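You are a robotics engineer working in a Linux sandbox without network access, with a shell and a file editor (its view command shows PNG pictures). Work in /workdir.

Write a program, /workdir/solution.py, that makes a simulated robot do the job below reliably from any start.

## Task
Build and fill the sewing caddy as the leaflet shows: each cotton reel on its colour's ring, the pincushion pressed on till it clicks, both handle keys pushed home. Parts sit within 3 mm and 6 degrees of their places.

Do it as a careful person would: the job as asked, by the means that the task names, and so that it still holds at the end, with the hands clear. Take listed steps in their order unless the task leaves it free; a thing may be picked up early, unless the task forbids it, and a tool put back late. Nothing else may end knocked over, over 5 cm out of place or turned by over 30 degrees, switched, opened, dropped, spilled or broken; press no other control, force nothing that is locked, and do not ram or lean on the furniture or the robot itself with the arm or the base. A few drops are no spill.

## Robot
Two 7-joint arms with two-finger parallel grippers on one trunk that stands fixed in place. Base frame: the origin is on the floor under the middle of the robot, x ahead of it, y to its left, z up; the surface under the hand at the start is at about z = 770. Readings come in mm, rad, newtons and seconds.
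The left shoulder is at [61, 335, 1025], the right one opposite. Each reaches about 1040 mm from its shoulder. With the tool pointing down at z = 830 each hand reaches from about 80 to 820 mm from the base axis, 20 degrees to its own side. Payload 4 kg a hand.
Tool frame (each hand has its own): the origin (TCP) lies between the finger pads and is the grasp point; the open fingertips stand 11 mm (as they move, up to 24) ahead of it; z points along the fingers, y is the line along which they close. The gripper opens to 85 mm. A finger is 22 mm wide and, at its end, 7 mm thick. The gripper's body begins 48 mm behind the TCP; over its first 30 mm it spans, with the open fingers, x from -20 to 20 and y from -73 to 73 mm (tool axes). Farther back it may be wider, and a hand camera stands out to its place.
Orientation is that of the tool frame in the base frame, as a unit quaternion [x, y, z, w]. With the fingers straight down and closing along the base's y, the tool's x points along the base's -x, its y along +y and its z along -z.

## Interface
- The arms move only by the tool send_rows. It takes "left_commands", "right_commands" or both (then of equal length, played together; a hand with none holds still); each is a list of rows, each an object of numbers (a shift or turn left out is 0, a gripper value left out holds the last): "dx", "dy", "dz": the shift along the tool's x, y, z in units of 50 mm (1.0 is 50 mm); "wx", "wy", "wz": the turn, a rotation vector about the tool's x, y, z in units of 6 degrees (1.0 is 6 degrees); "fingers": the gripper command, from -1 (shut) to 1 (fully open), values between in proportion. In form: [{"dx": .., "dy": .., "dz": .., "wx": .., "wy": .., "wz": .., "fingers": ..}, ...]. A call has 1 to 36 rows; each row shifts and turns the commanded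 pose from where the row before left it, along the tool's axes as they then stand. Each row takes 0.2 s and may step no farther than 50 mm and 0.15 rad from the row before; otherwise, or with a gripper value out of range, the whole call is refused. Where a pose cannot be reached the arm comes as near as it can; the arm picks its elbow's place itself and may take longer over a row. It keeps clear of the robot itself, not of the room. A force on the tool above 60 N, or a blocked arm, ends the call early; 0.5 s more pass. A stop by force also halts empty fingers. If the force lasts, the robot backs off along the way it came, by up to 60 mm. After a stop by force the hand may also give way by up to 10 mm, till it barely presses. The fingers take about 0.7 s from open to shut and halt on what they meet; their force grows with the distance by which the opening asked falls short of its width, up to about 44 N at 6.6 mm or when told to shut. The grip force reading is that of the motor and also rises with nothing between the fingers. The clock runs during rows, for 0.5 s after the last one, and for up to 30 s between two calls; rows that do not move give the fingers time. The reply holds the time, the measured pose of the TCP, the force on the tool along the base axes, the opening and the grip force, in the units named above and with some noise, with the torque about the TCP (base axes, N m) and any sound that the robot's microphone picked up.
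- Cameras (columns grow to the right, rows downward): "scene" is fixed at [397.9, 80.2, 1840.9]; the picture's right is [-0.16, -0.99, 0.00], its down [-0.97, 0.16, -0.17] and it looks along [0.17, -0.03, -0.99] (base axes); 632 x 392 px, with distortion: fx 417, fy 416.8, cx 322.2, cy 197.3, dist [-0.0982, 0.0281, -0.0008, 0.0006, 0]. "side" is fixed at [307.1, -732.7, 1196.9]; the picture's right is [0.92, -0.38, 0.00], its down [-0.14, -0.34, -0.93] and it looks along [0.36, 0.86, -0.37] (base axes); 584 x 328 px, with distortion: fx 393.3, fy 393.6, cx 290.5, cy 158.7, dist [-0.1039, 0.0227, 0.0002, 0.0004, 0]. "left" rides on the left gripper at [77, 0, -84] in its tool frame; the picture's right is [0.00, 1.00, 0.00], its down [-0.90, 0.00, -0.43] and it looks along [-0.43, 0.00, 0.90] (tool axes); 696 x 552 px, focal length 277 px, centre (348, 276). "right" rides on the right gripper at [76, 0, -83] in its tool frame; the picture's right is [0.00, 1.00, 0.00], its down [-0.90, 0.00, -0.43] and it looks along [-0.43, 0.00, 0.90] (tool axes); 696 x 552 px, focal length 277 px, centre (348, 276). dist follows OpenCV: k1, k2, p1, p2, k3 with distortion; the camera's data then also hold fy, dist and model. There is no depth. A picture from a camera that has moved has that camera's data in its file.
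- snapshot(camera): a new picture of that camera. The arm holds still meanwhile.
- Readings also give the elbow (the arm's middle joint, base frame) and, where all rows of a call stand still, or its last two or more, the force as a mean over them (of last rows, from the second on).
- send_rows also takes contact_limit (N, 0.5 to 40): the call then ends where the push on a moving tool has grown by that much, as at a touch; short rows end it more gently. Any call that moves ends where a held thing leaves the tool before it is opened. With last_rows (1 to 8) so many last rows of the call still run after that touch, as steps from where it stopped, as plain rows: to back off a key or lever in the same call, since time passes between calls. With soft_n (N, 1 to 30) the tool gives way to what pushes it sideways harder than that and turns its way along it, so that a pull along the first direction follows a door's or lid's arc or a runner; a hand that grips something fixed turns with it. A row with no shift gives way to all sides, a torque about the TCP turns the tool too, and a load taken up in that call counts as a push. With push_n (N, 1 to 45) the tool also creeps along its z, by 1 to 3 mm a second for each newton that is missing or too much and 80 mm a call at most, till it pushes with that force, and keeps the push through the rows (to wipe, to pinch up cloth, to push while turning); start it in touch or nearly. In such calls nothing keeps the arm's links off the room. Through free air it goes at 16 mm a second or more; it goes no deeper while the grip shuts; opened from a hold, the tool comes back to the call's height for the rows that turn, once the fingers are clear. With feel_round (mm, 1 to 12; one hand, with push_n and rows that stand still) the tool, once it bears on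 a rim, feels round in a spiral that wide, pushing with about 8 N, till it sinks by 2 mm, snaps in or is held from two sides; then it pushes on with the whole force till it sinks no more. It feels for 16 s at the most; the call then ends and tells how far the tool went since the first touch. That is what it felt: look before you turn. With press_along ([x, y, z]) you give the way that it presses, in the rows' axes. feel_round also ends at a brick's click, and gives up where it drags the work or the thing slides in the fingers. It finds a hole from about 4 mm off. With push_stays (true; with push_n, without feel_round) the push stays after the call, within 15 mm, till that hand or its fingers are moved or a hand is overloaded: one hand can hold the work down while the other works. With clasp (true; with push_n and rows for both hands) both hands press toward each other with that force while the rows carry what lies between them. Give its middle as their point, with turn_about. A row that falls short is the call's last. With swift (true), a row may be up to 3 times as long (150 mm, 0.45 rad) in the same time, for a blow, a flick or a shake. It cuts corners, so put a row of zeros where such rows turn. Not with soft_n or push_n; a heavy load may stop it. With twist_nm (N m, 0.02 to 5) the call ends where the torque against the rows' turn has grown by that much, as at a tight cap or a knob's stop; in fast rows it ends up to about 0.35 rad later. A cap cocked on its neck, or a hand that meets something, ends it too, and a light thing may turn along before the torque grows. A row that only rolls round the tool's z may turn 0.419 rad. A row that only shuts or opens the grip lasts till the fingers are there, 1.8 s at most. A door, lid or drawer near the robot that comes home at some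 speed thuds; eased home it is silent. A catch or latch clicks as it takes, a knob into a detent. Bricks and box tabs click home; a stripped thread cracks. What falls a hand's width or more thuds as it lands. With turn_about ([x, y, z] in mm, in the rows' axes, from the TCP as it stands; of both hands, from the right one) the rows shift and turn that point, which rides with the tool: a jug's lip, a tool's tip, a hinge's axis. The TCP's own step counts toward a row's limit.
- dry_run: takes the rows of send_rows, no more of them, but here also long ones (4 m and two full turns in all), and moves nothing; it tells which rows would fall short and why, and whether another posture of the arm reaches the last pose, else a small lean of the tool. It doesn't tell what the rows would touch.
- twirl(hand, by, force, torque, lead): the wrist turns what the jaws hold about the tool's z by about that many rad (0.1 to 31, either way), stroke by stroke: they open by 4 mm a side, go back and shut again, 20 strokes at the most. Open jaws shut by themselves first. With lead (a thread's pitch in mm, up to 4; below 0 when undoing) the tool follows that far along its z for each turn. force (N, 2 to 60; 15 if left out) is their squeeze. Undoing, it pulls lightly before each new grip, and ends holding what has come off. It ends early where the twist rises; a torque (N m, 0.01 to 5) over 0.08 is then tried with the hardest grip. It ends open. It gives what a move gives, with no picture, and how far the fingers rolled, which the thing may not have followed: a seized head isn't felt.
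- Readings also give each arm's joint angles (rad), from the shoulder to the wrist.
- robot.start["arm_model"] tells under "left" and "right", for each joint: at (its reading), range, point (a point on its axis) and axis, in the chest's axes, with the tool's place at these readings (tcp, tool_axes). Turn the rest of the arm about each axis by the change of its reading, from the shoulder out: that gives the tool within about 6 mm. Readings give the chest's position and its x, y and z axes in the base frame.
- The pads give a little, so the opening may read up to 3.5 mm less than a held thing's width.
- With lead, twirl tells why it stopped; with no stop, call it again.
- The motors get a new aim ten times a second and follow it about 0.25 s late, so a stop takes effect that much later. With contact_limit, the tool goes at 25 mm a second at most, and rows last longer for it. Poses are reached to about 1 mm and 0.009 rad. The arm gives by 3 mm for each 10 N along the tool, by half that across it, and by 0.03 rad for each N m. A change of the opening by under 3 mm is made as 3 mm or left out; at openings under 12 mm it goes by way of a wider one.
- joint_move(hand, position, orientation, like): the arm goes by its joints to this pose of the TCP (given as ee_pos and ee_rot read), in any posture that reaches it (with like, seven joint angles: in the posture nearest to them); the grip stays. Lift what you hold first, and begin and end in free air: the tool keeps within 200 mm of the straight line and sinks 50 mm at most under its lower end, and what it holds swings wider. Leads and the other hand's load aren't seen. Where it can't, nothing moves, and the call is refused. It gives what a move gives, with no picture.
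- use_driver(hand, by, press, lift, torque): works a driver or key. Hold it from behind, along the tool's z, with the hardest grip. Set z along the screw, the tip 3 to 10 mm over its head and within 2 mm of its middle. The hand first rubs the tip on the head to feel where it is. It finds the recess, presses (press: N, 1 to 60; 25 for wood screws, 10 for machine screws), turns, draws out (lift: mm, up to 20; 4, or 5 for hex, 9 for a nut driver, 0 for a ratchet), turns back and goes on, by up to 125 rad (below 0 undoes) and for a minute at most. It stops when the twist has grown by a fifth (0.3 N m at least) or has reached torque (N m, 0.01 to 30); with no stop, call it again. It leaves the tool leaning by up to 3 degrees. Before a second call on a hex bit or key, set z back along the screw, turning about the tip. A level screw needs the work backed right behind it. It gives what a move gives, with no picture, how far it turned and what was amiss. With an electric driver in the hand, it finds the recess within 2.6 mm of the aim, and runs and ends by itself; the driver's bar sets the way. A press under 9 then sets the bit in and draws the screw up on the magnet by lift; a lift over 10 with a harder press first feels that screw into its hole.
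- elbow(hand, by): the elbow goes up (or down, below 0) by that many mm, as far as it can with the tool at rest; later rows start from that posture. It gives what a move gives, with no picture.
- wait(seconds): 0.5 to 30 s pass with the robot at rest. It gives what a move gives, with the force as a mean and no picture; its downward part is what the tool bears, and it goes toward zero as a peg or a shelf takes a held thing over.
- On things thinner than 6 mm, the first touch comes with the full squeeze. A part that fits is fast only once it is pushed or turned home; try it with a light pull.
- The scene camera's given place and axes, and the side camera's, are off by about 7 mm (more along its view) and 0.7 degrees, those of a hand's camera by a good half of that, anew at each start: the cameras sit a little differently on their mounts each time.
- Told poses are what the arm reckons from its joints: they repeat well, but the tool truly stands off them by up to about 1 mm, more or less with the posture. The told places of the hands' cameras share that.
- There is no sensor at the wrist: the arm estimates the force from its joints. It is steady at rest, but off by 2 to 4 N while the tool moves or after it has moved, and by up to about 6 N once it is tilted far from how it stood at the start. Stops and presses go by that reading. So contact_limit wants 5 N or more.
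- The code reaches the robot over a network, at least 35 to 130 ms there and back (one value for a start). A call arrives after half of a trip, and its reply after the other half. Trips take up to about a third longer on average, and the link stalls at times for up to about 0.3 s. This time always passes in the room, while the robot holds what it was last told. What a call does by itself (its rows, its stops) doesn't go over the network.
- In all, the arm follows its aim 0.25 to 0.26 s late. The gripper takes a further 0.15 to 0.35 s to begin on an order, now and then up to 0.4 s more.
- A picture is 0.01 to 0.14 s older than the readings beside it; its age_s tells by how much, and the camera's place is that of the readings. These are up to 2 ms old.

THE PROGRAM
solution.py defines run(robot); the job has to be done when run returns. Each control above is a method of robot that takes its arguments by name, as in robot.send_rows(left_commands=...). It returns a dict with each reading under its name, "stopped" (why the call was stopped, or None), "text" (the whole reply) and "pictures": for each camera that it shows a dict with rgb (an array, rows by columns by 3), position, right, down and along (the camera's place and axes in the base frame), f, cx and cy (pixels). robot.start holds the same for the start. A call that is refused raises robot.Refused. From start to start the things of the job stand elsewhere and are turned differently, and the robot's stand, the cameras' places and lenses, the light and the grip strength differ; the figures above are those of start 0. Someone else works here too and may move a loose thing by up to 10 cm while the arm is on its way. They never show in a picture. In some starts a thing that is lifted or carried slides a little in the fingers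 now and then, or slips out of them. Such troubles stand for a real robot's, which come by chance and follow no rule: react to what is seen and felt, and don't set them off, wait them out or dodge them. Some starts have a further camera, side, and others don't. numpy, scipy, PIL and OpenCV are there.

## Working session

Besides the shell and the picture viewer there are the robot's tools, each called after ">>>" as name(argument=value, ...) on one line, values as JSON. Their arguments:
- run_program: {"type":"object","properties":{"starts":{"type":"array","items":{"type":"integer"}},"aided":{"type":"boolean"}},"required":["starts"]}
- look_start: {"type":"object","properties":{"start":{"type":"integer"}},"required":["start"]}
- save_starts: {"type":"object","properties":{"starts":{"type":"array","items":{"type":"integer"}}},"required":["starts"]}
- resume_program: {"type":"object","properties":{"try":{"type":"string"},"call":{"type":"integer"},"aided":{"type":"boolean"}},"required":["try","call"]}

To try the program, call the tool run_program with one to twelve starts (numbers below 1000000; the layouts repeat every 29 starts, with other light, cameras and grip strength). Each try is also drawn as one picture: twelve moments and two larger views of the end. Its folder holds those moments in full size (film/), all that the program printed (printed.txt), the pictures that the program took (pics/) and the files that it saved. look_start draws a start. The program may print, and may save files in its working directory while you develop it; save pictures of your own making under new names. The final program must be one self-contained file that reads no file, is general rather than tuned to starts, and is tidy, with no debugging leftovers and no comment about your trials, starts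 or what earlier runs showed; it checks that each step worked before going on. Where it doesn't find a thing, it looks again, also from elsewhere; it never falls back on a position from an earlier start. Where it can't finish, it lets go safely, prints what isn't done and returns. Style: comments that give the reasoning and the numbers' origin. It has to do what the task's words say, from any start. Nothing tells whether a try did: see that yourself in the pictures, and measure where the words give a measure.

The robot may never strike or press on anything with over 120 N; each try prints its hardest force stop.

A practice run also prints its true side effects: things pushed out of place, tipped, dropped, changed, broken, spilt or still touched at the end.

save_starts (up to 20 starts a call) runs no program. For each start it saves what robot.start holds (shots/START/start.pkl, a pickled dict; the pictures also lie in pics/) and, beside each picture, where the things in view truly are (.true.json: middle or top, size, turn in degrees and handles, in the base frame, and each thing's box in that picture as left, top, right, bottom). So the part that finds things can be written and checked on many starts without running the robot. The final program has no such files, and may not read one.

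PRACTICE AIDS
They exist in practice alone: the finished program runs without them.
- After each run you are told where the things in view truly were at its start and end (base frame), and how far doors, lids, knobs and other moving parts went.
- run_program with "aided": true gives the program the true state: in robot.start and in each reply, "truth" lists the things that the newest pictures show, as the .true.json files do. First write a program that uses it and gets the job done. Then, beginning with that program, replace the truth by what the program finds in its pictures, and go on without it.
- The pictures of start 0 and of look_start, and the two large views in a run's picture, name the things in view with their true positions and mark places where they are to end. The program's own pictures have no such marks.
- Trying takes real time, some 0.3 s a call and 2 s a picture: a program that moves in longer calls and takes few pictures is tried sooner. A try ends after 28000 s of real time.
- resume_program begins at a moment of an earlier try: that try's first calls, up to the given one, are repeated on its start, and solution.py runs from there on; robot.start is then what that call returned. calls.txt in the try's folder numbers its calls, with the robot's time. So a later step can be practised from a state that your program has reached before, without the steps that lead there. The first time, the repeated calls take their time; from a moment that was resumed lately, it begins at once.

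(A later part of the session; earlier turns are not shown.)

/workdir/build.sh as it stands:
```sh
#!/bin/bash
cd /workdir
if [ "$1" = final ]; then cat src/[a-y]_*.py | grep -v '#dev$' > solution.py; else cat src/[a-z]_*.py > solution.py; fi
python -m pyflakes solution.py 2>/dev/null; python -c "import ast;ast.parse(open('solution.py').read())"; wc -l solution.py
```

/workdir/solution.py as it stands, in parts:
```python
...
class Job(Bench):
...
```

>>> run_program(starts=[565372,155447,222308,12356,963855,679699,878861,398481,971495,398891,957264,647452])

```text
start 565372: the program ran to its end; ended at 978 s after 568 calls; force stops 0; side effects: none; picture: runs/024_start565372/film.png
truly, at the start (base frame, mm): sewing caddy base middle [553.0, 2.0, 795.0], turned -33.0 degrees; caddy divider middle [673.0, 384.0, 802.0], turned -91.0 degrees; caddy upright middle [672.0, 453.0, 845.0], turned 50.0 degrees; handle key middle [585.0, 385.0, 803.0], turned -1.0 degrees; caddy divider middle [672.0, 324.0, 802.0], turned -91.0 degrees; caddy upright middle [762.0, 322.0, 851.0], turned -91.0 degrees; handle key middle [584.0, 325.0, 803.0], turned -1.0 degrees; caddy handle bar middle [676.0, 246.0, 812.0], turned -1.0 degrees; spool pin middle [588.0, -199.0, 817.0], turned -59.0 degrees; red cotton reel middle [594.0, -336.0, 820.0], turned -59.0 degrees; spool pin middle [610.0, -236.0, 817.0], turned -59.0 degrees; yellow cotton reel middle [487.0, -274.0, 820.0], turned -59.0 degrees; spool pin middle [631.0, -272.0, 817.0], turned -59.0 degrees; green cotton reel middle [561.0, -397.0, 820.0], turned -59.0 degrees; spool pin middle [653.0, -308.0, 817.0], turned -59.0 degrees; blue cotton reel middle [557.0, -274.0, 820.0], turned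 -59.0 degrees
truly, at the end (base frame, mm): sewing caddy base middle [553.0, 2.0, 795.0], turned -33.0 degrees; caddy divider middle [502.0, -8.0, 805.0], turned 146.0 degrees; caddy upright middle [451.0, 69.0, 855.0], turned -33.0 degrees; handle key middle [452.0, 68.0, 919.0], turned 147.0 degrees; caddy divider middle [563.0, -48.0, 805.0], turned 146.0 degrees; caddy upright middle [655.0, -65.0, 855.0], turned 147.0 degrees; handle key middle [652.0, -63.0, 919.0], turned -33.0 degrees; caddy handle bar middle [552.0, 2.0, 906.0], turned -33.0 degrees; spool pin middle [659.0, -12.0, 825.0], turned -46.0 degrees; red cotton reel middle [499.0, 93.0, 832.0], turned -34.0 degrees; spool pin middle [619.0, 15.0, 824.0], turned -44.0 degrees; yellow cotton reel middle [537.0, 68.0, 832.0], turned -45.0 degrees; spool pin middle [578.0, 42.0, 824.0], turned -22.0 degrees; green cotton reel middle [579.0, 42.0, 832.0], turned -23.0 degrees; spool pin middle [538.0, 68.0, 825.0], turned -23.0 degrees; blue cotton reel middle [619.0, 15.0, 832.0], turned -44.0 degrees
The caddy is built and filled.

start 155447: the program ran to its end; ended at 1046 s after 577 calls; force stops 0; side effects: none; picture: runs/024_start155447/film.png
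truly, at the start (base frame, mm): sewing caddy base middle [677.0, 107.0, 795.0], turned 152.0 degrees; caddy divider middle [679.0, 506.0, 802.0], turned -90.0 degrees; caddy upright middle [667.0, 565.0, 845.0], turned 85.0 degrees; handle key middle [591.0, 506.0, 803.0], turned 0.0 degrees; caddy divider middle [680.0, 446.0, 802.0], turned -90.0 degrees; caddy upright middle [770.0, 447.0, 851.0], turned -90.0 degrees; handle key middle [592.0, 446.0, 803.0], turned 0.0 degrees; caddy handle bar middle [685.0, 368.0, 812.0], turned 0.0 degrees; spool pin middle [655.0, -87.0, 817.0], turned -65.0 degrees; red cotton reel middle [646.0, -223.0, 820.0], turned -65.0 degrees; spool pin middle [672.0, -125.0, 817.0], turned -65.0 degrees; yellow cotton reel middle [546.0, -151.0, 820.0], turned -65.0 degrees; spool pin middle [690.0, -163.0, 817.0], turned -65.0 degrees; green cotton reel middle [607.0, -281.0, 820.0], turned -65.0 degrees; spool pin middle [708.0, -201.0, 817.0], turned -65.0 degrees; blue cotton reel middle [616.0, -158.0, 820.0], turned -65.0 degrees
truly, at the end (base frame, mm): sewing caddy base middle [677.0, 107.0, 795.0], turned 152.0 degrees; caddy divider middle [727.0, 122.0, 805.0], turned 152.0 degrees; caddy upright middle [785.0, 50.0, 855.0], turned -28.0 degrees; handle key middle [782.0, 52.0, 919.0], turned -28.0 degrees; caddy divider middle [663.0, 157.0, 805.0], turned -28.0 degrees; caddy upright middle [570.0, 165.0, 855.0], turned -28.0 degrees; handle key middle [572.0, 164.0, 919.0], turned 152.0 degrees; caddy handle bar middle [677.0, 108.0, 906.0], turned -28.0 degrees; spool pin middle [570.0, 111.0, 824.0], turned -48.0 degrees; red cotton reel middle [739.0, 21.0, 832.0], turned -6.0 degrees; spool pin middle [613.0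, 89.0, 824.0], turned -38.0 degrees; yellow cotton reel middle [699.0, 43.0, 832.0], turned -48.0 degrees; spool pin middle [655.0, 66.0, 824.0], turned -46.0 degrees; green cotton reel middle [655.0, 67.0, 832.0], turned -78.0 degrees; spool pin middle [698.0, 43.0, 825.0], turned -40.0 degrees; blue cotton reel middle [612.0, 89.0, 832.0], turned -47.0 degrees
The caddy is built and filled.

start 222308: the program ran to its end; ended at 790 s after 517 calls; force stops 0; side effects: none; picture: runs/024_start222308/film.png
truly, at the start (base frame, mm): sewing caddy base middle [616.0, 30.0, 795.0], turned -152.0 degrees; caddy divider middle [670.0, 387.0, 802.0], turned -87.0 degrees; caddy upright middle [716.0, 452.0, 845.0], turned -95.0 degrees; handle key middle [582.0, 382.0, 803.0], turned 3.0 degrees; caddy divider middle [673.0, 327.0, 802.0], turned -87.0 degrees; caddy upright middle [763.0, 331.0, 851.0], turned -87.0 degrees; handle key middle [585.0, 323.0, 803.0], turned 3.0 degrees; caddy handle bar middle [682.0, 249.0, 812.0], turned 3.0 degrees; spool pin middle [702.0, -209.0, 817.0], turned -72.0 degrees; red cotton reel middle [676.0, -343.0, 820.0], turned -72.0 degrees; spool pin middle [714.0, -249.0, 817.0], turned -72.0 degrees; yellow cotton reel middle [586.0, -258.0, 820.0], turned -72.0 degrees; spool pin middle [727.0, -289.0, 817.0], turned -72.0 degrees; green cotton reel middle [630.0, -395.0, 820.0], turned -72.0 degrees; spool pin middle [740.0, -329.0, 817.0], turned -72.0 degrees; blue cotton reel middle [654.0, -274.0, 820.0], turned -72.0 degrees
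truly, at the end (base frame, mm): sewing caddy base middle [616.0, 30.0, 795.0], turned -152.0 degrees; caddy divider middle [630.0, 79.0, 805.0], turned -152.0 degrees; caddy upright middle [724.0, 87.0, 855.0], turned -152.0 degrees; handle key middle [721.0, 85.0, 920.0], turned 28.0 degrees; caddy divider middle [567.0, 45.0, 805.0], turned -152.0 degrees; caddy upright middle [508.0, -27.0, 855.0], turned -152.0 degrees; handle key middle [510.0, -27.0, 919.0], turned -152.0 degrees; caddy handle bar middle [616.0, 29.0, 906.0], turned 28.0 degrees; spool pin middle [553.0, -56.0, 824.0], turned -52.0 degrees; red cotton reel middle [723.0, 34.0, 832.0], turned -82.0 degrees; spool pin middle [595.0, -34.0, 824.0], turned -52.0 degrees; yellow cotton reel middle [681.0, 11.0, 832.0], turned -33.0 degrees; spool pin middle [638.0, -11.0, 824.0], turned -52.0 degrees; green cotton reel middle [637.0, -12.0, 832.0], turned -42.0 degrees; spool pin middle [680.0, 11.0, 824.0], turned -43.0 degrees; blue cotton reel middle [595.0, -34.0, 832.0], turned -51.0 degrees
The caddy is built and filled.

start 12356: the program ran to its end; ended at 961 s after 579 calls; force stops 0; side effects: none; picture: runs/024_start12356/film.png
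truly, at the start (base frame, mm): sewing caddy base middle [663.0, 27.0, 795.0], turned -24.0 degrees; caddy divider middle [746.0, 346.0, 802.0], turned -92.0 degrees; caddy upright middle [735.0, 416.0, 845.0], turned 64.0 degrees; handle key middle [658.0, 348.0, 803.0], turned -2.0 degrees; caddy divider middle [745.0, 286.0, 802.0], turned -92.0 degrees; caddy upright middle [834.0, 283.0, 851.0], turned -92.0 degrees; handle key middle [657.0, 288.0, 803.0], turned -2.0 degrees; caddy handle bar middle [747.0, 208.0, 812.0], turned -2.0 degrees; spool pin middle [795.0, -253.0, 817.0], turned -107.0 degrees; red cotton reel middle [698.0, -349.0, 820.0], turned -107.0 degrees; spool pin middle [783.0, -293.0, 817.0], turned -107.0 degrees; yellow cotton reel middle [672.0, -228.0, 820.0], turned -107.0 degrees; spool pin middle [771.0, -333.0, 817.0], turned -107.0 degrees; green cotton reel middle [630.0, -366.0, 820.0], turned -107.0 degrees; spool pin middle [759.0, -373.0, 817.0], turned -107.0 degrees; blue cotton reel middle [719.0, -280.0, 820.0], turned -107.0 degrees
truly, at the end (base frame, mm): sewing caddy base middle [663.0, 28.0, 795.0], turned -24.0 degrees; caddy divider middle [615.0, 9.0, 805.0], turned 156.0 degrees; caddy upright middle [552.0, 78.0, 855.0], turned -24.0 degrees; handle key middle [554.0, 77.0, 920.0], turned 156.0 degrees; caddy divider middle [681.0, -21.0, 805.0], turned -24.0 degrees; caddy upright middle [774.0, -23.0, 855.0], turned 156.0 degrees; handle key middle [772.0, -21.0, 920.0], turned -24.0 degrees; caddy handle bar middle [663.0, 27.0, 906.0], turned -24.0 degrees; spool pin middle [770.0, 31.0, 824.0], turned -65.0 degrees; red cotton reel middle [595.0, 110.0, 832.0], turned -72.0 degrees; spool pin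 middle [727.0, 51.0, 824.0], turned -83.0 degrees; yellow cotton reel middle [639.0, 89.0, 832.0], turned -74.0 degrees; spool pin middle [683.0, 71.0, 824.0], turned -68.0 degrees; green cotton reel middle [683.0, 70.0, 832.0], turned -36.0 degrees; spool pin middle [639.0, 90.0, 824.0], turned -68.0 degrees; blue cotton reel middle [727.0, 50.0, 832.0], turned -116.0 degrees
Trouble: the pincushion missed its seat
Trouble: the pin has caught on the way down
Trouble: the key slipped out of the left hand
The caddy is built and filled.

start 963855: the program ran to its end; ended at 1076 s after 626 calls; force stops 0; side effects: none; picture: runs/024_start963855/film.png
truly, at the start (base frame, mm): sewing caddy base middle [563.0, 12.0, 795.0], turned 69.0 degrees; caddy divider middle [655.0, 400.0, 802.0], turned -90.0 degrees; caddy upright middle [761.0, 449.0, 845.0], turned -107.0 degrees; handle key middle [567.0, 400.0, 803.0], turned 0.0 degrees; caddy divider middle [655.0, 340.0, 802.0], turned -90.0 degrees; caddy upright middle [745.0, 340.0, 851.0], turned -90.0 degrees; handle key middle [567.0, 340.0, 803.0], turned 0.0 degrees; caddy handle bar middle [660.0, 262.0, 812.0], turned 0.0 degrees; spool pin middle [687.0, -197.0, 817.0], turned -84.0 degrees; red cotton reel middle [635.0, -323.0, 820.0], turned -84.0 degrees; spool pin middle [692.0, -239.0, 817.0], turned -84.0 degrees; yellow cotton reel middle [564.0, -222.0, 820.0], turned -84.0 degrees; spool pin middle [696.0, -281.0, 817.0], turned -84.0 degrees; green cotton reel middle [579.0, -365.0, 820.0], turned -84.0 degrees; spool pin middle [701.0, -322.0, 817.0], turned -84.0 degrees; blue cotton reel middle [628.0, -252.0, 820.0], turned -84.0 degrees
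truly, at the end (base frame, mm): sewing caddy base middle [563.0, 12.0, 795.0], turned 69.0 degrees; caddy divider middle [585.0, -34.0, 805.0], turned -110.0 degrees; caddy upright middle [520.0, -102.0, 855.0], turned -111.0 degrees; handle key middle [521.0, -100.0, 919.0], turned -110.0 degrees; caddy divider middle [610.0, 33.0, 805.0], turned -111.0 degrees; caddy upright middle [607.0, 127.0, 855.0], turned -111.0 degrees; handle key middle [606.0, 124.0, 919.0], turned 70.0 degrees; caddy handle bar middle [563.0, 13.0, 906.0], turned -111.0 degrees; spool pin middle [553.0, 119.0, 824.0], turned -61.0 degrees; red cotton reel middle [485.0, -61.0, 832.0], turned -43.0 degrees; spool pin middle [536.0, 74.0, 824.0], turned -51.0 degrees; yellow cotton reel middle [502.0, -15.0, 832.0], turned -69.0 degrees; spool pin middle [519.0, 29.0, 824.0], turned -50.0 degrees; green cotton reel middle [520.0, 29.0, 832.0], turned -39.0 degrees; spool pin middle [502.0, -16.0, 824.0], turned -50.0 degrees; blue cotton reel middle [537.0, 74.0, 832.0], turned -52.0 degrees
Trouble: the ribbon spool slipped out of the right hand
Trouble: the pin missed its seat
Trouble: the handle bar slipped out of the left hand
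Trouble: the key missed its hole
The caddy is built and filled.

start 679699: the program ran to its end; ended at 976 s after 558 calls; force stops 0; side effects: none; picture: runs/024_start679699/film.png
truly, at the start (base frame, mm): sewing caddy base middle [618.0, 147.0, 795.0], turned 173.0 degrees; caddy divider middle [724.0, 433.0, 802.0], turned -91.0 degrees; caddy upright middle [731.0, 494.0, 845.0], turned -56.0 degrees; handle key middle [636.0, 434.0, 803.0], turned -1.0 degrees; caddy divider middle [723.0, 373.0, 802.0], turned -91.0 degrees; caddy upright middle [813.0, 372.0, 851.0], turned -91.0 degrees; handle key middle [635.0, 374.0, 803.0], turned -1.0 degrees; caddy handle bar middle [727.0, 295.0, 812.0], turned -1.0 degrees; spool pin middle [690.0, -128.0, 817.0], turned -96.0 degrees; red cotton reel middle [613.0, -240.0, 820.0], turned -96.0 degrees; spool pin middle [686.0, -170.0, 817.0], turned -96.0 degrees; yellow cotton reel middle [565.0, -126.0, 820.0], turned -96.0 degrees; spool pin middle [681.0, -212.0, 817.0], turned -96.0 degrees; green cotton reel middle [549.0, -270.0, 820.0], turned -96.0 degrees; spool pin middle [677.0, -253.0, 817.0], turned -96.0 degrees; blue cotton reel middle [620.0, -169.0, 820.0], turned -96.0 degrees
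truly, at the end (base frame, mm): sewing caddy base middle [618.0, 147.0, 795.0], turned 173.0 degrees; caddy divider middle [659.0, 179.0, 805.0], turned 172.0 degrees; caddy upright middle [739.0, 132.0, 855.0], turned -7.0 degrees; handle key middle [736.0, 132.0, 919.0], turned -7.0 degrees; caddy divider middle [588.0, 188.0, 805.0], turned 173.0 degrees; caddy upright middle [497.0, 163.0, 855.0], turned 173.0 degrees; handle key middle [499.0, 163.0, 919.0], turned 173.0 degrees; caddy handle bar middle [618.0, 148.0, 906.0], turned -8.0 degrees; spool pin middle [517.0, 113.0, 824.0], turned -67.0 degrees; red cotton reel middle [707.0, 89.0, 832.0], turned -117.0 degrees; spool pin middle [565.0, 107.0, 825.0], turned -67.0 degrees; yellow cotton reel middle [660.0, 95.0, 832.0], turned -68.0 degrees; spool pin middle [612.0, 101.0, 824.0], turned -67.0 degrees; green cotton reel middle [612.0, 100.0, 832.0], turned -100.0 degrees; spool pin middle [660.0, 95.0, 824.0], turned -57.0 degrees; blue cotton reel middle [565.0, 108.0, 832.0], turned -66.0 degrees
Trouble: the pincushion isn't where it was
Trouble: the pincushion missed its seat
The caddy is built and filled.

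start 878861: the program ran to its end; ended at 883 s after 523 calls; force stops 0; side effects: none; picture: runs/024_start878861/film.png
truly, at the start (base frame, mm): sewing caddy base middle [612.0, -4.0, 795.0], turned -10.0 degrees; caddy divider middle [665.0, 389.0, 802.0], turned -90.0 degrees; caddy upright middle [624.0, 450.0, 845.0], turned 73.0 degrees; handle key middle [577.0, 389.0, 803.0], turned 0.0 degrees; caddy divider middle [665.0, 329.0, 802.0], turned -90.0 degrees; caddy upright middle [529.0, 362.0, 845.0], turned 174.0 degrees; handle key middle [577.0, 329.0, 803.0], turned 0.0 degrees; caddy handle bar middle [670.0, 251.0, 812.0], turned 0.0 degrees; spool pin middle [648.0, -187.0, 817.0], turned -84.0 degrees; red cotton reel middle [596.0, -313.0, 820.0], turned -84.0 degrees; spool pin middle [652.0, -229.0, 817.0], turned -84.0 degrees; yellow cotton reel middle [525.0, -213.0, 820.0], turned -84.0 degrees; spool pin middle [657.0, -270.0, 817.0], turned -84.0 degrees; green cotton reel middle [541.0, -356.0, 820.0], turned -84.0 degrees; spool pin middle [662.0, -312.0, 817.0], turned -84.0 degrees; blue cotton reel middle [588.0, -242.0, 820.0], turned -84.0 degrees
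truly, at the end (base frame, mm): sewing caddy base middle [612.0, -4.0, 795.0], turned -10.0 degrees; caddy divider middle [570.0, -34.0, 805.0], turned 170.0 degrees; caddy upright middle [732.0, -24.0, 855.0], turned -10.0 degrees; handle key middle [494.0, 17.0, 919.0], turned 170.0 degrees; caddy divider middle [641.0, -46.0, 805.0], turned 170.0 degrees; caddy upright middle [492.0, 17.0, 855.0], turned 170.0 degrees; handle key middle [730.0, -23.0, 919.0], turned -10.0 degrees; caddy handle bar middle [612.0, -4.0, 906.0], turned -10.0 degrees; spool pin middle [715.0, 26.0, 824.0], turned -90.0 degrees; red cotton reel middle [526.0, 60.0, 832.0], turned -50.0 degrees; spool pin middle [667.0, 34.0, 824.0], turned -60.0 degrees; yellow cotton reel middle [572.0, 51.0, 832.0], turned -65.0 degrees; spool pin middle [620.0, 43.0, 824.0], turned -60.0 degrees; green cotton reel middle [620.0, 43.0, 832.0], turned -48.0 degrees; spool pin middle [573.0, 51.0, 824.0], turned -39.0 degrees; blue cotton reel middle [667.0, 35.0, 832.0], turned -41.0 degrees
The caddy is built and filled.

start 398481: the program ran to its end; ended at 850 s after 519 calls; force stops 0; side effects: none; picture: runs/024_start398481/film.png
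truly, at the start (base frame, mm): sewing caddy base middle [650.0, -29.0, 795.0], turned 14.0 degrees; caddy divider middle [672.0, 345.0, 802.0], turned -92.0 degrees; caddy upright middle [789.0, 401.0, 845.0], turned -169.0 degrees; handle key middle [584.0, 348.0, 803.0], turned -2.0 degrees; caddy divider middle [669.0, 285.0, 802.0], turned -92.0 degrees; caddy upright middle [759.0, 282.0, 851.0], turned -92.0 degrees; handle key middle [582.0, 288.0, 803.0], turned -2.0 degrees; caddy handle bar middle [672.0, 207.0, 812.0], turned -2.0 degrees; spool pin middle [684.0, -234.0, 817.0], turned -79.0 degrees; red cotton reel middle [644.0, -364.0, 820.0], turned -79.0 degrees; spool pin middle [692.0, -275.0, 817.0], turned -79.0 degrees; yellow cotton reel middle [564.0, -270.0, 820.0], turned -79.0 degrees; spool pin middle [700.0, -316.0, 817.0], turned -79.0 degrees; green cotton reel middle [592.0, -411.0, 820.0], turned -79.0 degrees; spool pin middle [708.0, -358.0, 817.0], turned -79.0 degrees; blue cotton reel middle [630.0, -293.0, 820.0], turned -79.0 degrees
truly, at the end (base frame, mm): sewing caddy base middle [650.0, -29.0, 795.0], turned 14.0 degrees; caddy divider middle [624.0, -74.0, 805.0], turned -166.0 degrees; caddy upright middle [532.0, -59.0, 855.0], turned -165.0 degrees; handle key middle [533.0, -58.0, 919.0], turned -165.0 degrees; caddy divider middle [693.0, -55.0, 805.0], turned -166.0 degrees; caddy upright middle [768.0, 1.0, 855.0], turned -166.0 degrees; handle key middle [765.0, 0.0, 919.0], turned 14.0 degrees; caddy handle bar middle [650.0, -29.0, 906.0], turned 14.0 degrees; spool pin middle [732.0, 40.0, 824.0], turned -36.0 degrees; red cotton reel middle [545.0, -6.0, 832.0], turned -44.0 degrees; spool pin middle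 [685.0, 28.0, 824.0], turned -45.0 degrees; yellow cotton reel middle [591.0, 6.0, 832.0], turned -56.0 degrees; spool pin middle [639.0, 17.0, 825.0], turned -46.0 degrees; green cotton reel middle [638.0, 18.0, 832.0], turned -37.0 degrees; spool pin middle [592.0, 5.0, 825.0], turned -45.0 degrees; blue cotton reel middle [686.0, 29.0, 832.0], turned -15.0 degrees
The caddy is built and filled.

start 971495: the program ran to its end; ended at 788 s after 511 calls; force stops 0; side effects: none; picture: runs/024_start971495/film.png
truly, at the start (base frame, mm): sewing caddy base middle [560.0, -2.0, 795.0], turned 6.0 degrees; caddy divider middle [677.0, 432.0, 802.0], turned -95.0 degrees; caddy upright middle [766.0, 425.0, 851.0], turned -95.0 degrees; handle key middle [589.0, 439.0, 803.0], turned -5.0 degrees; caddy divider middle [672.0, 372.0, 802.0], turned -95.0 degrees; caddy upright middle [761.0, 365.0, 851.0], turned -95.0 degrees; handle key middle [584.0, 379.0, 803.0], turned -5.0 degrees; caddy handle bar middle [670.0, 294.0, 812.0], turned -5.0 degrees; spool pin middle [667.0, -183.0, 817.0], turned -80.0 degrees; red cotton reel middle [624.0, -312.0, 820.0], turned -80.0 degrees; spool pin middle [674.0, -224.0, 817.0], turned -80.0 degrees; yellow cotton reel middle [546.0, -216.0, 820.0], turned -80.0 degrees; spool pin middle [681.0, -266.0, 817.0], turned -80.0 degrees; green cotton reel middle [571.0, -358.0, 820.0], turned -80.0 degrees; spool pin middle [689.0, -307.0, 817.0], turned -80.0 degrees; blue cotton reel middle [611.0, -241.0, 820.0], turned -80.0 degrees
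truly, at the end (base frame, mm): sewing caddy base middle [560.0, -2.0, 795.0], turned 6.0 degrees; caddy divider middle [528.0, -42.0, 805.0], turned -174.0 degrees; caddy upright middle [439.0, -16.0, 855.0], turned -173.0 degrees; handle key middle [441.0, -16.0, 919.0], turned -173.0 degrees; caddy divider middle [600.0, -34.0, 805.0], turned -173.0 degrees; caddy upright middle [681.0, 12.0, 855.0], turned -173.0 degrees; handle key middle [679.0, 11.0, 919.0], turned 7.0 degrees; caddy handle bar middle [560.0, -3.0, 906.0], turned 7.0 degrees; spool pin middle [649.0, 56.0, 825.0], turned -54.0 degrees; red cotton reel middle [460.0, 35.0, 832.0], turned -32.0 degrees; spool pin middle [602.0, 50.0, 824.0], turned -54.0 degrees; yellow cotton reel middle [507.0, 39.0, 832.0], turned -54.0 degrees; spool pin middle [555.0, 45.0, 824.0], turned -54.0 degrees; green cotton reel middle [554.0, 46.0, 832.0], turned -42.0 degrees; spool pin middle [507.0, 40.0, 824.0], turned -43.0 degrees; blue cotton reel middle [602.0, 50.0, 832.0], turned -54.0 degrees
The caddy is built and filled.

start 398891: the program ran to its end; ended at 897 s after 531 calls; force stops 0; side effects: none; picture: runs/024_start398891/film.png
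truly, at the start (base frame, mm): sewing caddy base middle [646.0, 66.0, 795.0], turned 103.0 degrees; caddy divider middle [640.0, 435.0, 802.0], turned -106.0 degrees; caddy upright middle [727.0, 411.0, 851.0], turned -106.0 degrees; handle key middle [555.0, 459.0, 803.0], turned -16.0 degrees; caddy divider middle [624.0, 377.0, 802.0], turned -106.0 degrees; caddy upright middle [711.0, 353.0, 851.0], turned -106.0 degrees; handle key middle [539.0, 401.0, 803.0], turned -16.0 degrees; caddy handle bar middle [608.0, 301.0, 812.0], turned -16.0 degrees; spool pin middle [690.0, -178.0, 817.0], turned -85.0 degrees; red cotton reel middle [636.0, -303.0, 820.0], turned -85.0 degrees; spool pin middle [694.0, -219.0, 817.0], turned -85.0 degrees; yellow cotton reel middle [567.0, -201.0, 820.0], turned -85.0 degrees; spool pin middle [698.0, -261.0, 817.0], turned -85.0 degrees; green cotton reel middle [580.0, -345.0, 820.0], turned -85.0 degrees; spool pin middle [702.0, -303.0, 817.0], turned -85.0 degrees; blue cotton reel middle [630.0, -232.0, 820.0], turned -85.0 degrees
truly, at the end (base frame, mm): sewing caddy base middle [647.0, 66.0, 795.0], turned 103.0 degrees; caddy divider middle [690.0, 39.0, 805.0], turned -77.0 degrees; caddy upright middle [673.0, -53.0, 855.0], turned -77.0 degrees; handle key middle [673.0, -50.0, 920.0], turned -77.0 degrees; caddy divider middle [674.0, 109.0, 805.0], turned -77.0 degrees; caddy upright middle [620.0, 185.0, 855.0], turned -77.0 degrees; handle key middle [621.0, 183.0, 919.0], turned 103.0 degrees; caddy handle bar middle [647.0, 67.0, 906.0], turned -77.0 degrees; spool pin middle [580.0, 150.0, 824.0], turned -58.0 degrees; red cotton reel middle [621.0, -39.0, 832.0], turned -58.0 degrees; spool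 pin middle [590.0, 103.0, 825.0], turned -48.0 degrees; yellow cotton reel middle [612.0, 10.0, 832.0], turned -54.0 degrees; spool pin middle [601.0, 56.0, 824.0], turned -58.0 degrees; green cotton reel middle [600.0, 55.0, 832.0], turned -26.0 degrees; spool pin middle [611.0, 9.0, 824.0], turned -58.0 degrees; blue cotton reel middle [591.0, 104.0, 832.0], turned -37.0 degrees
The caddy is built and filled.

start 957264: the program ran to its end; ended at 981 s after 579 calls; force stops 0; side effects: none; picture: runs/024_start957264/film.png
truly, at the start (base frame, mm): sewing caddy base middle [630.0, 5.0, 795.0], turned -35.0 degrees; caddy divider middle [628.0, 392.0, 802.0], turned -94.0 degrees; caddy upright middle [678.0, 453.0, 845.0], turned -53.0 degrees; handle key middle [540.0, 398.0, 803.0], turned -4.0 degrees; caddy divider middle [624.0, 332.0, 802.0], turned -94.0 degrees; caddy upright middle [714.0, 326.0, 851.0], turned -94.0 degrees; handle key middle [536.0, 338.0, 803.0], turned -4.0 degrees; caddy handle bar middle [624.0, 254.0, 812.0], turned -4.0 degrees; spool pin middle [699.0, -198.0, 817.0], turned -91.0 degrees; red cotton reel middle [632.0, -317.0, 820.0], turned -91.0 degrees; spool pin middle [698.0, -240.0, 817.0], turned -91.0 degrees; yellow cotton reel middle [574.0, -208.0, 820.0], turned -91.0 degrees; spool pin middle [698.0, -282.0, 817.0], turned -91.0 degrees; green cotton reel middle [572.0, -352.0, 820.0], turned -91.0 degrees; spool pin middle [697.0, -324.0, 817.0], turned -91.0 degrees; blue cotton reel middle [633.0, -245.0, 820.0], turned -91.0 degrees
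truly, at the end (base frame, mm): sewing caddy base middle [631.0, 4.0, 795.0], turned -35.0 degrees; caddy divider middle [580.0, -6.0, 805.0], turned -35.0 degrees; caddy upright middle [530.0, 74.0, 855.0], turned -34.0 degrees; handle key middle [532.0, 73.0, 919.0], turned 146.0 degrees; caddy divider middle [640.0, -46.0, 805.0], turned -35.0 degrees; caddy upright middle [731.0, -65.0, 855.0], turned 145.0 degrees; handle key middle [728.0, -63.0, 919.0], turned -35.0 degrees; caddy handle bar middle [630.0, 5.0, 906.0], turned -34.0 degrees; spool pin middle [736.0, -11.0, 824.0], turned -75.0 degrees; red cotton reel middle [579.0, 98.0, 832.0], turned -65.0 degrees; spool pin middle [696.0, 15.0, 825.0], turned -78.0 degrees; yellow cotton reel middle [618.0, 71.0, 832.0], turned -54.0 degrees; spool pin middle [657.0, 43.0, 824.0], turned -54.0 degrees; green cotton reel middle [657.0, 43.0, 832.0], turned -35.0 degrees; spool pin middle [618.0, 71.0, 824.0], turned -54.0 degrees; blue cotton reel middle [696.0, 15.0, 832.0], turned -44.0 degrees
Trouble: the pincushion isn't where it was
Trouble: the pincushion missed its seat
The caddy is built and filled.

start 647452: the program ran to its end; ended at 790 s after 509 calls; force stops 0; side effects: none; picture: runs/024_start647452/film.png
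truly, at the start (base frame, mm): sewing caddy base middle [629.0, 1.0, 795.0], turned -138.0 degrees; caddy divider middle [719.0, 397.0, 802.0], turned -95.0 degrees; caddy upright middle [808.0, 390.0, 851.0], turned -95.0 degrees; handle key middle [631.0, 404.0, 803.0], turned -5.0 degrees; caddy divider middle [714.0, 337.0, 802.0], turned -95.0 degrees; caddy upright middle [804.0, 330.0, 851.0], turned -95.0 degrees; handle key middle [626.0, 344.0, 803.0], turned -5.0 degrees; caddy handle bar middle [713.0, 259.0, 812.0], turned -5.0 degrees; spool pin middle [714.0, -203.0, 817.0], turned -75.0 degrees; red cotton reel middle [681.0, -336.0, 820.0], turned -75.0 degrees; spool pin middle [724.0, -244.0, 817.0], turned -75.0 degrees; yellow cotton reel middle [596.0, -247.0, 820.0], turned -75.0 degrees; spool pin middle [735.0, -285.0, 817.0], turned -75.0 degrees; green cotton reel middle [632.0, -386.0, 820.0], turned -75.0 degrees; spool pin middle [746.0, -325.0, 817.0], turned -75.0 degrees; blue cotton reel middle [663.0, -266.0, 820.0], turned -75.0 degrees
truly, at the end (base frame, mm): sewing caddy base middle [629.0, 1.0, 795.0], turned -138.0 degrees; caddy divider middle [631.0, 52.0, 805.0], turned -138.0 degrees; caddy upright middle [719.0, 83.0, 855.0], turned -138.0 degrees; handle key middle [717.0, 81.0, 919.0], turned 43.0 degrees; caddy divider middle [578.0, 3.0, 805.0], turned -138.0 degrees; caddy upright middle [538.0, -81.0, 855.0], turned -138.0 degrees; handle key middle [540.0, -80.0, 919.0], turned -138.0 degrees; caddy handle bar middle [629.0, 2.0, 906.0], turned 42.0 degrees; spool pin middle [589.0, -98.0, 824.0], turned -67.0 degrees; red cotton reel middle [731.0, 32.0, 832.0], turned -2.0 degrees; spool pin middle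 [625.0, -66.0, 825.0], turned -57.0 degrees; yellow cotton reel middle [695.0, -2.0, 832.0], turned -89.0 degrees; spool pin middle [660.0, -34.0, 824.0], turned -58.0 degrees; green cotton reel middle [660.0, -34.0, 832.0], turned -49.0 degrees; spool pin middle [696.0, -1.0, 824.0], turned -47.0 degrees; blue cotton reel middle [624.0, -66.0, 832.0], turned -56.0 degrees
The caddy is built and filled.
```

```bash
cd /workdir; ls runs/024_start12356 runs/024_start12356/film; ls runs/024_start12356/pics | tail -6; cat mont.py; cat runs/024_start12356/calls.txt | sed -n 1,12p
```

```text
runs/024_start12356:
calls.txt
film
film.png
pics
printed.txt
solution.py

runs/024_start12356/film:
00_0s.png
01_40s.png
02_86s.png
03_108s.png
04_161s.png
05_226s.png
06_315s.png
07_441s.png
08_605s.png
09_709s.png
10_830s.png
11_961s.png
626_right.json
626_right.png
629_left.json
629_left.png
632_right.json
632_right.png
import sys
from geo import *
def mont(files,out,cols=4,scale=0.68,crop=None):
    ims=[]
    for f in files:
        im=load(f)['pic']['rgb'][:,:,::-1].copy()
        if crop: im=im[crop[0]:crop[1],crop[2]:crop[3]]
        im=cv2.resize(im,None,fx=scale,fy=scale,interpolation=cv2.INTER_AREA if scale<1 else cv2.INTER_CUBIC)
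        cv2.putText(im,f.split('/')[-1][:-4],(5,18),0,0.6,(0,0,255),2);ims.append(im)
    while len(ims)%cols: ims.append(ims[0]*0)
    cv2.imwrite(out,np.vstack([np.hstack(ims[i:i+cols]) for i in range(0,len(ims),cols)]))
1 4.4 s send_rows
2 8.9 s send_rows
3 11.3 s send_rows
4 11.5 s snapshot
5 14.1 s send_rows
6 14.2 s snapshot
7 17.6 s send_rows
8 17.7 s snapshot
9 20.2 s send_rows
10 20.4 s snapshot
11 23.5 s send_rows
12 23.6 s snapshot
```

```bash
cd /workdir; cat > tmp/endmont.py <<'EOF'
import sys, glob, cv2, numpy as np
run = sys.argv[1]; ims = []
for d in sorted(glob.glob(f'/workdir/runs/{run}_start*')):
    fs = sorted(glob.glob(d + '/pics/*_left.png') + glob.glob(d + '/pics/*_right.png'), key=lambda f: int(f.split('/')[-1].split('_')[0]))
    im = cv2.imread(fs[-1])[60:330, 180:520]
    im = cv2.resize(im, None, fx=1.3, fy=1.3, interpolation=cv2.INTER_CUBIC)
    cv2.putText(im, d.split('start')[-1], (5, 18), 0, 0.6, (0, 0, 255), 2); ims.append(im)
while len(ims) % 4: ims.append(ims[0] * 0)
cv2.imwrite(f'/workdir/tmp/end_{run}.png', np.vstack([np.hstack(ims[i:i + 4]) for i in range(0, len(ims), 4)]))
EOF
python3 tmp/endmont.py 024; ls runs/024_start679699/pics | wc -l;  ls runs/024_start679699/pics | head -20
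```

```text
314
000_left.json
000_left.png
000_right.json
000_right.png
000_scene.json
000_scene.png
000_side.json
000_side.png
005_right.json
005_right.png
008_left.json
008_left.png
010_left.json
010_left.png
013_left.json
013_left.png
016_left.json
016_left.png
019_left.json
019_left.png
```

View /workdir/tmp/end_024.png

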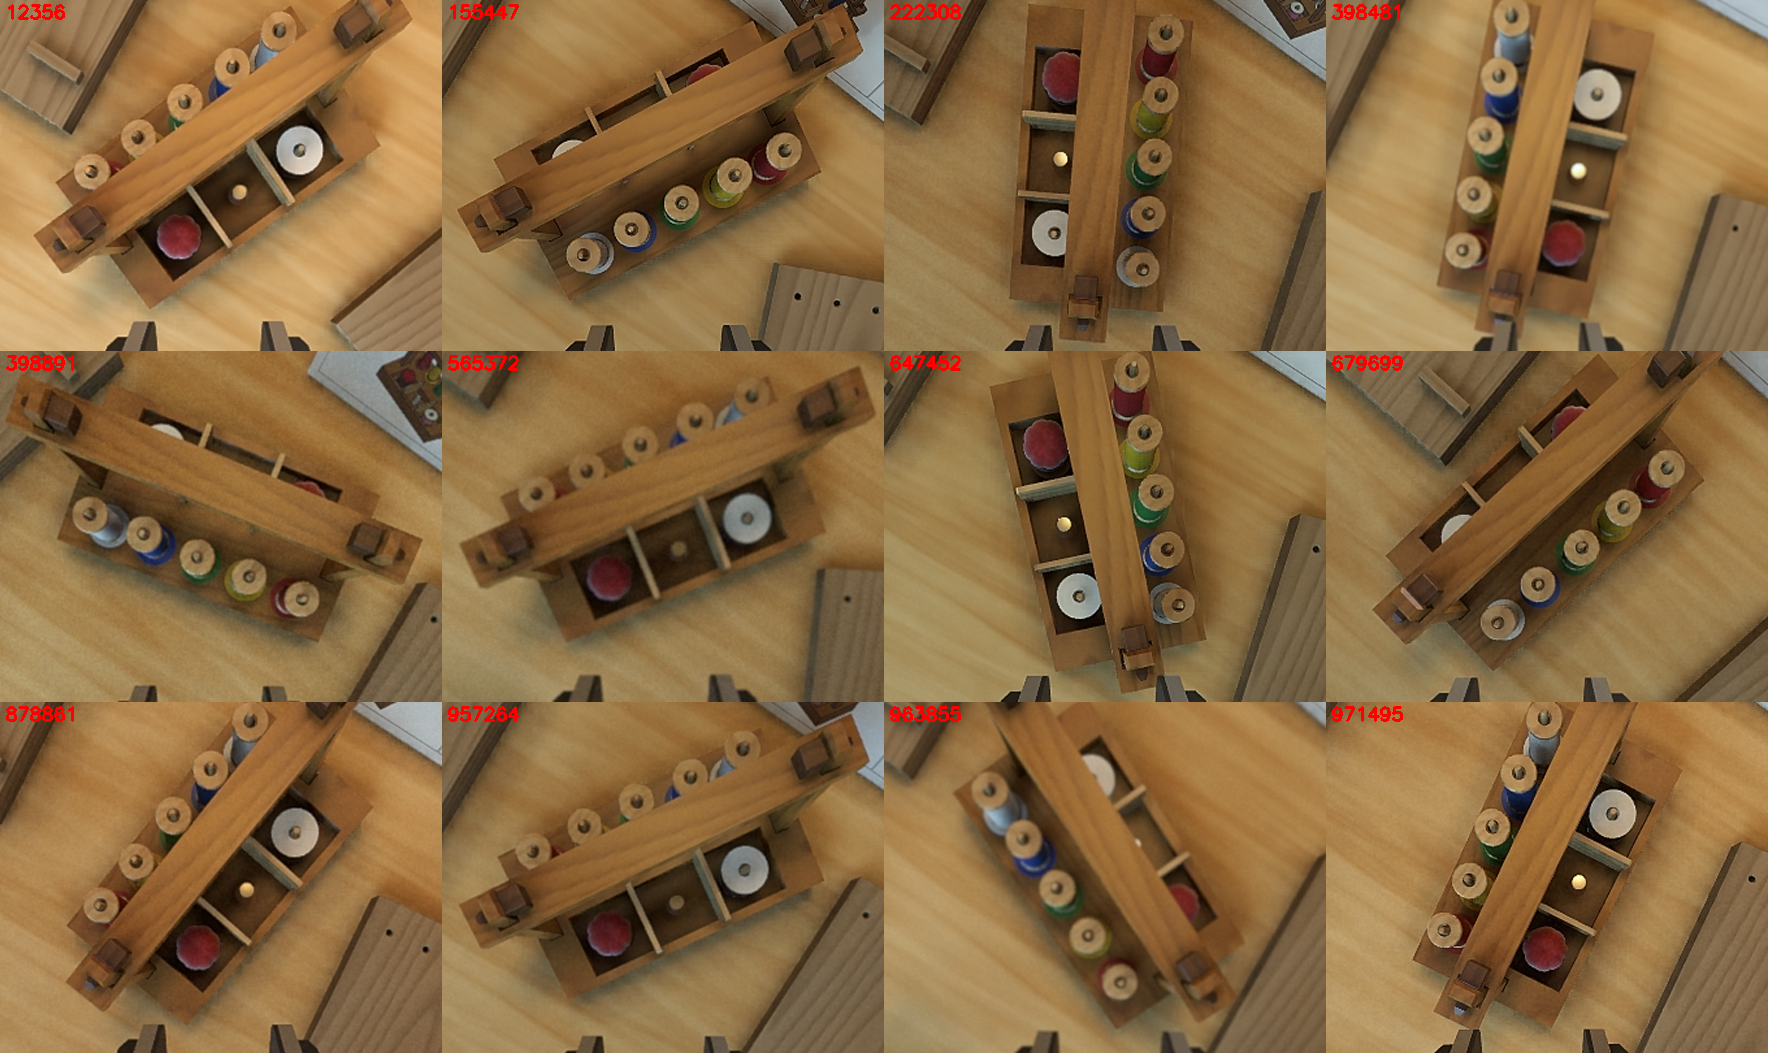

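```bash
cd /workdir; grep -c . runs/024_start12356/calls.txt; grep -i 'snap \|heard\|click' runs/024_start12356/calls.txt | head -3; ./build.sh; cat >> solution.py <<'EOF'
_build = Job.build
def _short(self):
    self.steps = self.steps[:4]
    _build(self)
Job.build = _short
EOF
grep -l "pincushion missed" runs/0{19,20}_*/printed.txt
```

```text
578
2314 solution.py
```

>>> run_program(starts=[12356,679699,957264])

```text
start 12356: the program ran to its end; ended at 228 s after 139 calls; force stops 0; side effects: none; picture: runs/025_start12356/film.png
truly, at the start (base frame, mm): sewing caddy base middle [663.0, 27.0, 795.0], turned -24.0 degrees; caddy divider middle [746.0, 346.0, 802.0], turned -92.0 degrees; caddy upright middle [735.0, 416.0, 845.0], turned 64.0 degrees; handle key middle [658.0, 348.0, 803.0], turned -2.0 degrees; caddy divider middle [745.0, 286.0, 802.0], turned -92.0 degrees; caddy upright middle [834.0, 283.0, 851.0], turned -92.0 degrees; handle key middle [657.0, 288.0, 803.0], turned -2.0 degrees; caddy handle bar middle [747.0, 208.0, 812.0], turned -2.0 degrees; spool pin middle [795.0, -253.0, 817.0], turned -107.0 degrees; red cotton reel middle [698.0, -349.0, 820.0], turned -107.0 degrees; spool pin middle [783.0, -293.0, 817.0], turned -107.0 degrees; yellow cotton reel middle [672.0, -228.0, 820.0], turned -107.0 degrees; spool pin middle [771.0, -333.0, 817.0], turned -107.0 degrees; green cotton reel middle [630.0, -366.0, 820.0], turned -107.0 degrees; spool pin middle [759.0, -373.0, 817.0], turned -107.0 degrees; blue cotton reel middle [719.0, -280.0, 820.0], turned -107.0 degrees
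truly, at the end (base frame, mm): sewing caddy base middle [663.0, 27.0, 795.0], turned -24.0 degrees; caddy divider middle [616.0, 8.0, 805.0], turned 156.0 degrees; caddy upright middle [735.0, 416.0, 845.0], turned 64.0 degrees; handle key middle [658.0, 348.0, 803.0], turned -2.0 degrees; caddy divider middle [682.0, -21.0, 805.0], turned -24.0 degrees; caddy upright middle [835.0, 283.0, 851.0], turned -92.0 degrees; handle key middle [657.0, 288.0, 803.0], turned -2.0 degrees; caddy handle bar middle [747.0, 208.0, 812.0], turned -2.0 degrees; spool pin middle [795.0, -253.0, 817.0], turned -107.0 degrees; red cotton reel middle [698.0, -349.0, 820.0], turned -107.0 degrees; spool pin middle [783.0, -293.0, 817.0], turned -107.0 degrees; yellow cotton reel middle [672.0, -228.0, 820.0], turned -107.0 degrees; spool pin middle [771.0, -333.0, 817.0], turned -107.0 degrees; green cotton reel middle [630.0, -366.0, 820.0], turned -107.0 degrees; spool pin middle [759.0, -373.0, 817.0], turned -107.0 degrees; blue cotton reel middle [719.0, -280.0, 820.0], turned -107.0 degrees
Not done: pin, pin, pin, pin, pin, reel, reel, reel, reel, reel, upright, upright, handle bar, key, key

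start 679699: the program ran to its end; ended at 253 s after 150 calls; force stops 0; side effects: none; picture: runs/025_start679699/film.png
truly, at the start (base frame, mm): sewing caddy base middle [618.0, 147.0, 795.0], turned 173.0 degrees; caddy divider middle [724.0, 433.0, 802.0], turned -91.0 degrees; caddy upright middle [731.0, 494.0, 845.0], turned -56.0 degrees; handle key middle [636.0, 434.0, 803.0], turned -1.0 degrees; caddy divider middle [723.0, 373.0, 802.0], turned -91.0 degrees; caddy upright middle [813.0, 372.0, 851.0], turned -91.0 degrees; handle key middle [635.0, 374.0, 803.0], turned -1.0 degrees; caddy handle bar middle [727.0, 295.0, 812.0], turned -1.0 degrees; spool pin middle [690.0, -128.0, 817.0], turned -96.0 degrees; red cotton reel middle [613.0, -240.0, 820.0], turned -96.0 degrees; spool pin middle [686.0, -170.0, 817.0], turned -96.0 degrees; yellow cotton reel middle [565.0, -126.0, 820.0], turned -96.0 degrees; spool pin middle [681.0, -212.0, 817.0], turned -96.0 degrees; green cotton reel middle [549.0, -270.0, 820.0], turned -96.0 degrees; spool pin middle [677.0, -253.0, 817.0], turned -96.0 degrees; blue cotton reel middle [620.0, -169.0, 820.0], turned -96.0 degrees
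truly, at the end (base frame, mm): sewing caddy base middle [618.0, 147.0, 795.0], turned 172.0 degrees; caddy divider middle [659.0, 178.0, 805.0], turned 172.0 degrees; caddy upright middle [731.0, 494.0, 845.0], turned -56.0 degrees; handle key middle [636.0, 434.0, 803.0], turned -1.0 degrees; caddy divider middle [587.0, 187.0, 805.0], turned 172.0 degrees; caddy upright middle [813.0, 372.0, 851.0], turned -91.0 degrees; handle key middle [635.0, 374.0, 803.0], turned -1.0 degrees; caddy handle bar middle [727.0, 295.0, 812.0], turned -1.0 degrees; spool pin middle [690.0, -128.0, 817.0], turned -96.0 degrees; red cotton reel middle [613.0, -240.0, 820.0], turned -96.0 degrees; spool pin middle [686.0, -170.0, 817.0], turned -96.0 degrees; yellow cotton reel middle [565.0, -126.0, 820.0], turned -96.0 degrees; spool pin middle [681.0, -212.0, 817.0], turned -96.0 degrees; green cotton reel middle [549.0, -270.0, 820.0], turned -96.0 degrees; spool pin middle [677.0, -253.0, 817.0], turned -96.0 degrees; blue cotton reel middle [620.0, -169.0, 820.0], turned -96.0 degrees
Not done: pin, pin, pin, pin, pin, reel, reel, reel, reel, reel, upright, upright, handle bar, key, key

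start 957264: the program ran to its end; ended at 229 s after 142 calls; force stops 0; side effects: none; picture: runs/025_start957264/film.png
truly, at the start (base frame, mm): sewing caddy base middle [630.0, 5.0, 795.0], turned -35.0 degrees; caddy divider middle [628.0, 392.0, 802.0], turned -94.0 degrees; caddy upright middle [678.0, 453.0, 845.0], turned -53.0 degrees; handle key middle [540.0, 398.0, 803.0], turned -4.0 degrees; caddy divider middle [624.0, 332.0, 802.0], turned -94.0 degrees; caddy upright middle [714.0, 326.0, 851.0], turned -94.0 degrees; handle key middle [536.0, 338.0, 803.0], turned -4.0 degrees; caddy handle bar middle [624.0, 254.0, 812.0], turned -4.0 degrees; spool pin middle [699.0, -198.0, 817.0], turned -91.0 degrees; red cotton reel middle [632.0, -317.0, 820.0], turned -91.0 degrees; spool pin middle [698.0, -240.0, 817.0], turned -91.0 degrees; yellow cotton reel middle [574.0, -208.0, 820.0], turned -91.0 degrees; spool pin middle [698.0, -282.0, 817.0], turned -91.0 degrees; green cotton reel middle [572.0, -352.0, 820.0], turned -91.0 degrees; spool pin middle [697.0, -324.0, 817.0], turned -91.0 degrees; blue cotton reel middle [633.0, -245.0, 820.0], turned -91.0 degrees
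truly, at the end (base frame, mm): sewing caddy base middle [630.0, 5.0, 795.0], turned -35.0 degrees; caddy divider middle [580.0, -5.0, 805.0], turned -35.0 degrees; caddy upright middle [678.0, 453.0, 845.0], turned -53.0 degrees; handle key middle [540.0, 398.0, 803.0], turned -4.0 degrees; caddy divider middle [639.0, -46.0, 805.0], turned -35.0 degrees; caddy upright middle [714.0, 326.0, 851.0], turned -94.0 degrees; handle key middle [536.0, 338.0, 803.0], turned -4.0 degrees; caddy handle bar middle [623.0, 254.0, 812.0], turned -4.0 degrees; spool pin middle [699.0, -198.0, 817.0], turned -91.0 degrees; red cotton reel middle [632.0, -317.0, 820.0], turned -91.0 degrees; spool pin middle [698.0, -240.0, 817.0], turned -91.0 degrees; yellow cotton reel middle [574.0, -208.0, 820.0], turned -91.0 degrees; spool pin middle [698.0, -282.0, 817.0], turned -91.0 degrees; green cotton reel middle [572.0, -352.0, 820.0], turned -91.0 degrees; spool pin middle [697.0, -324.0, 817.0], turned -91.0 degrees; blue cotton reel middle [633.0, -245.0, 820.0], turned -91.0 degrees
Not done: pin, pin, pin, pin, pin, reel, reel, reel, reel, reel, upright, upright, handle bar, key, key
```

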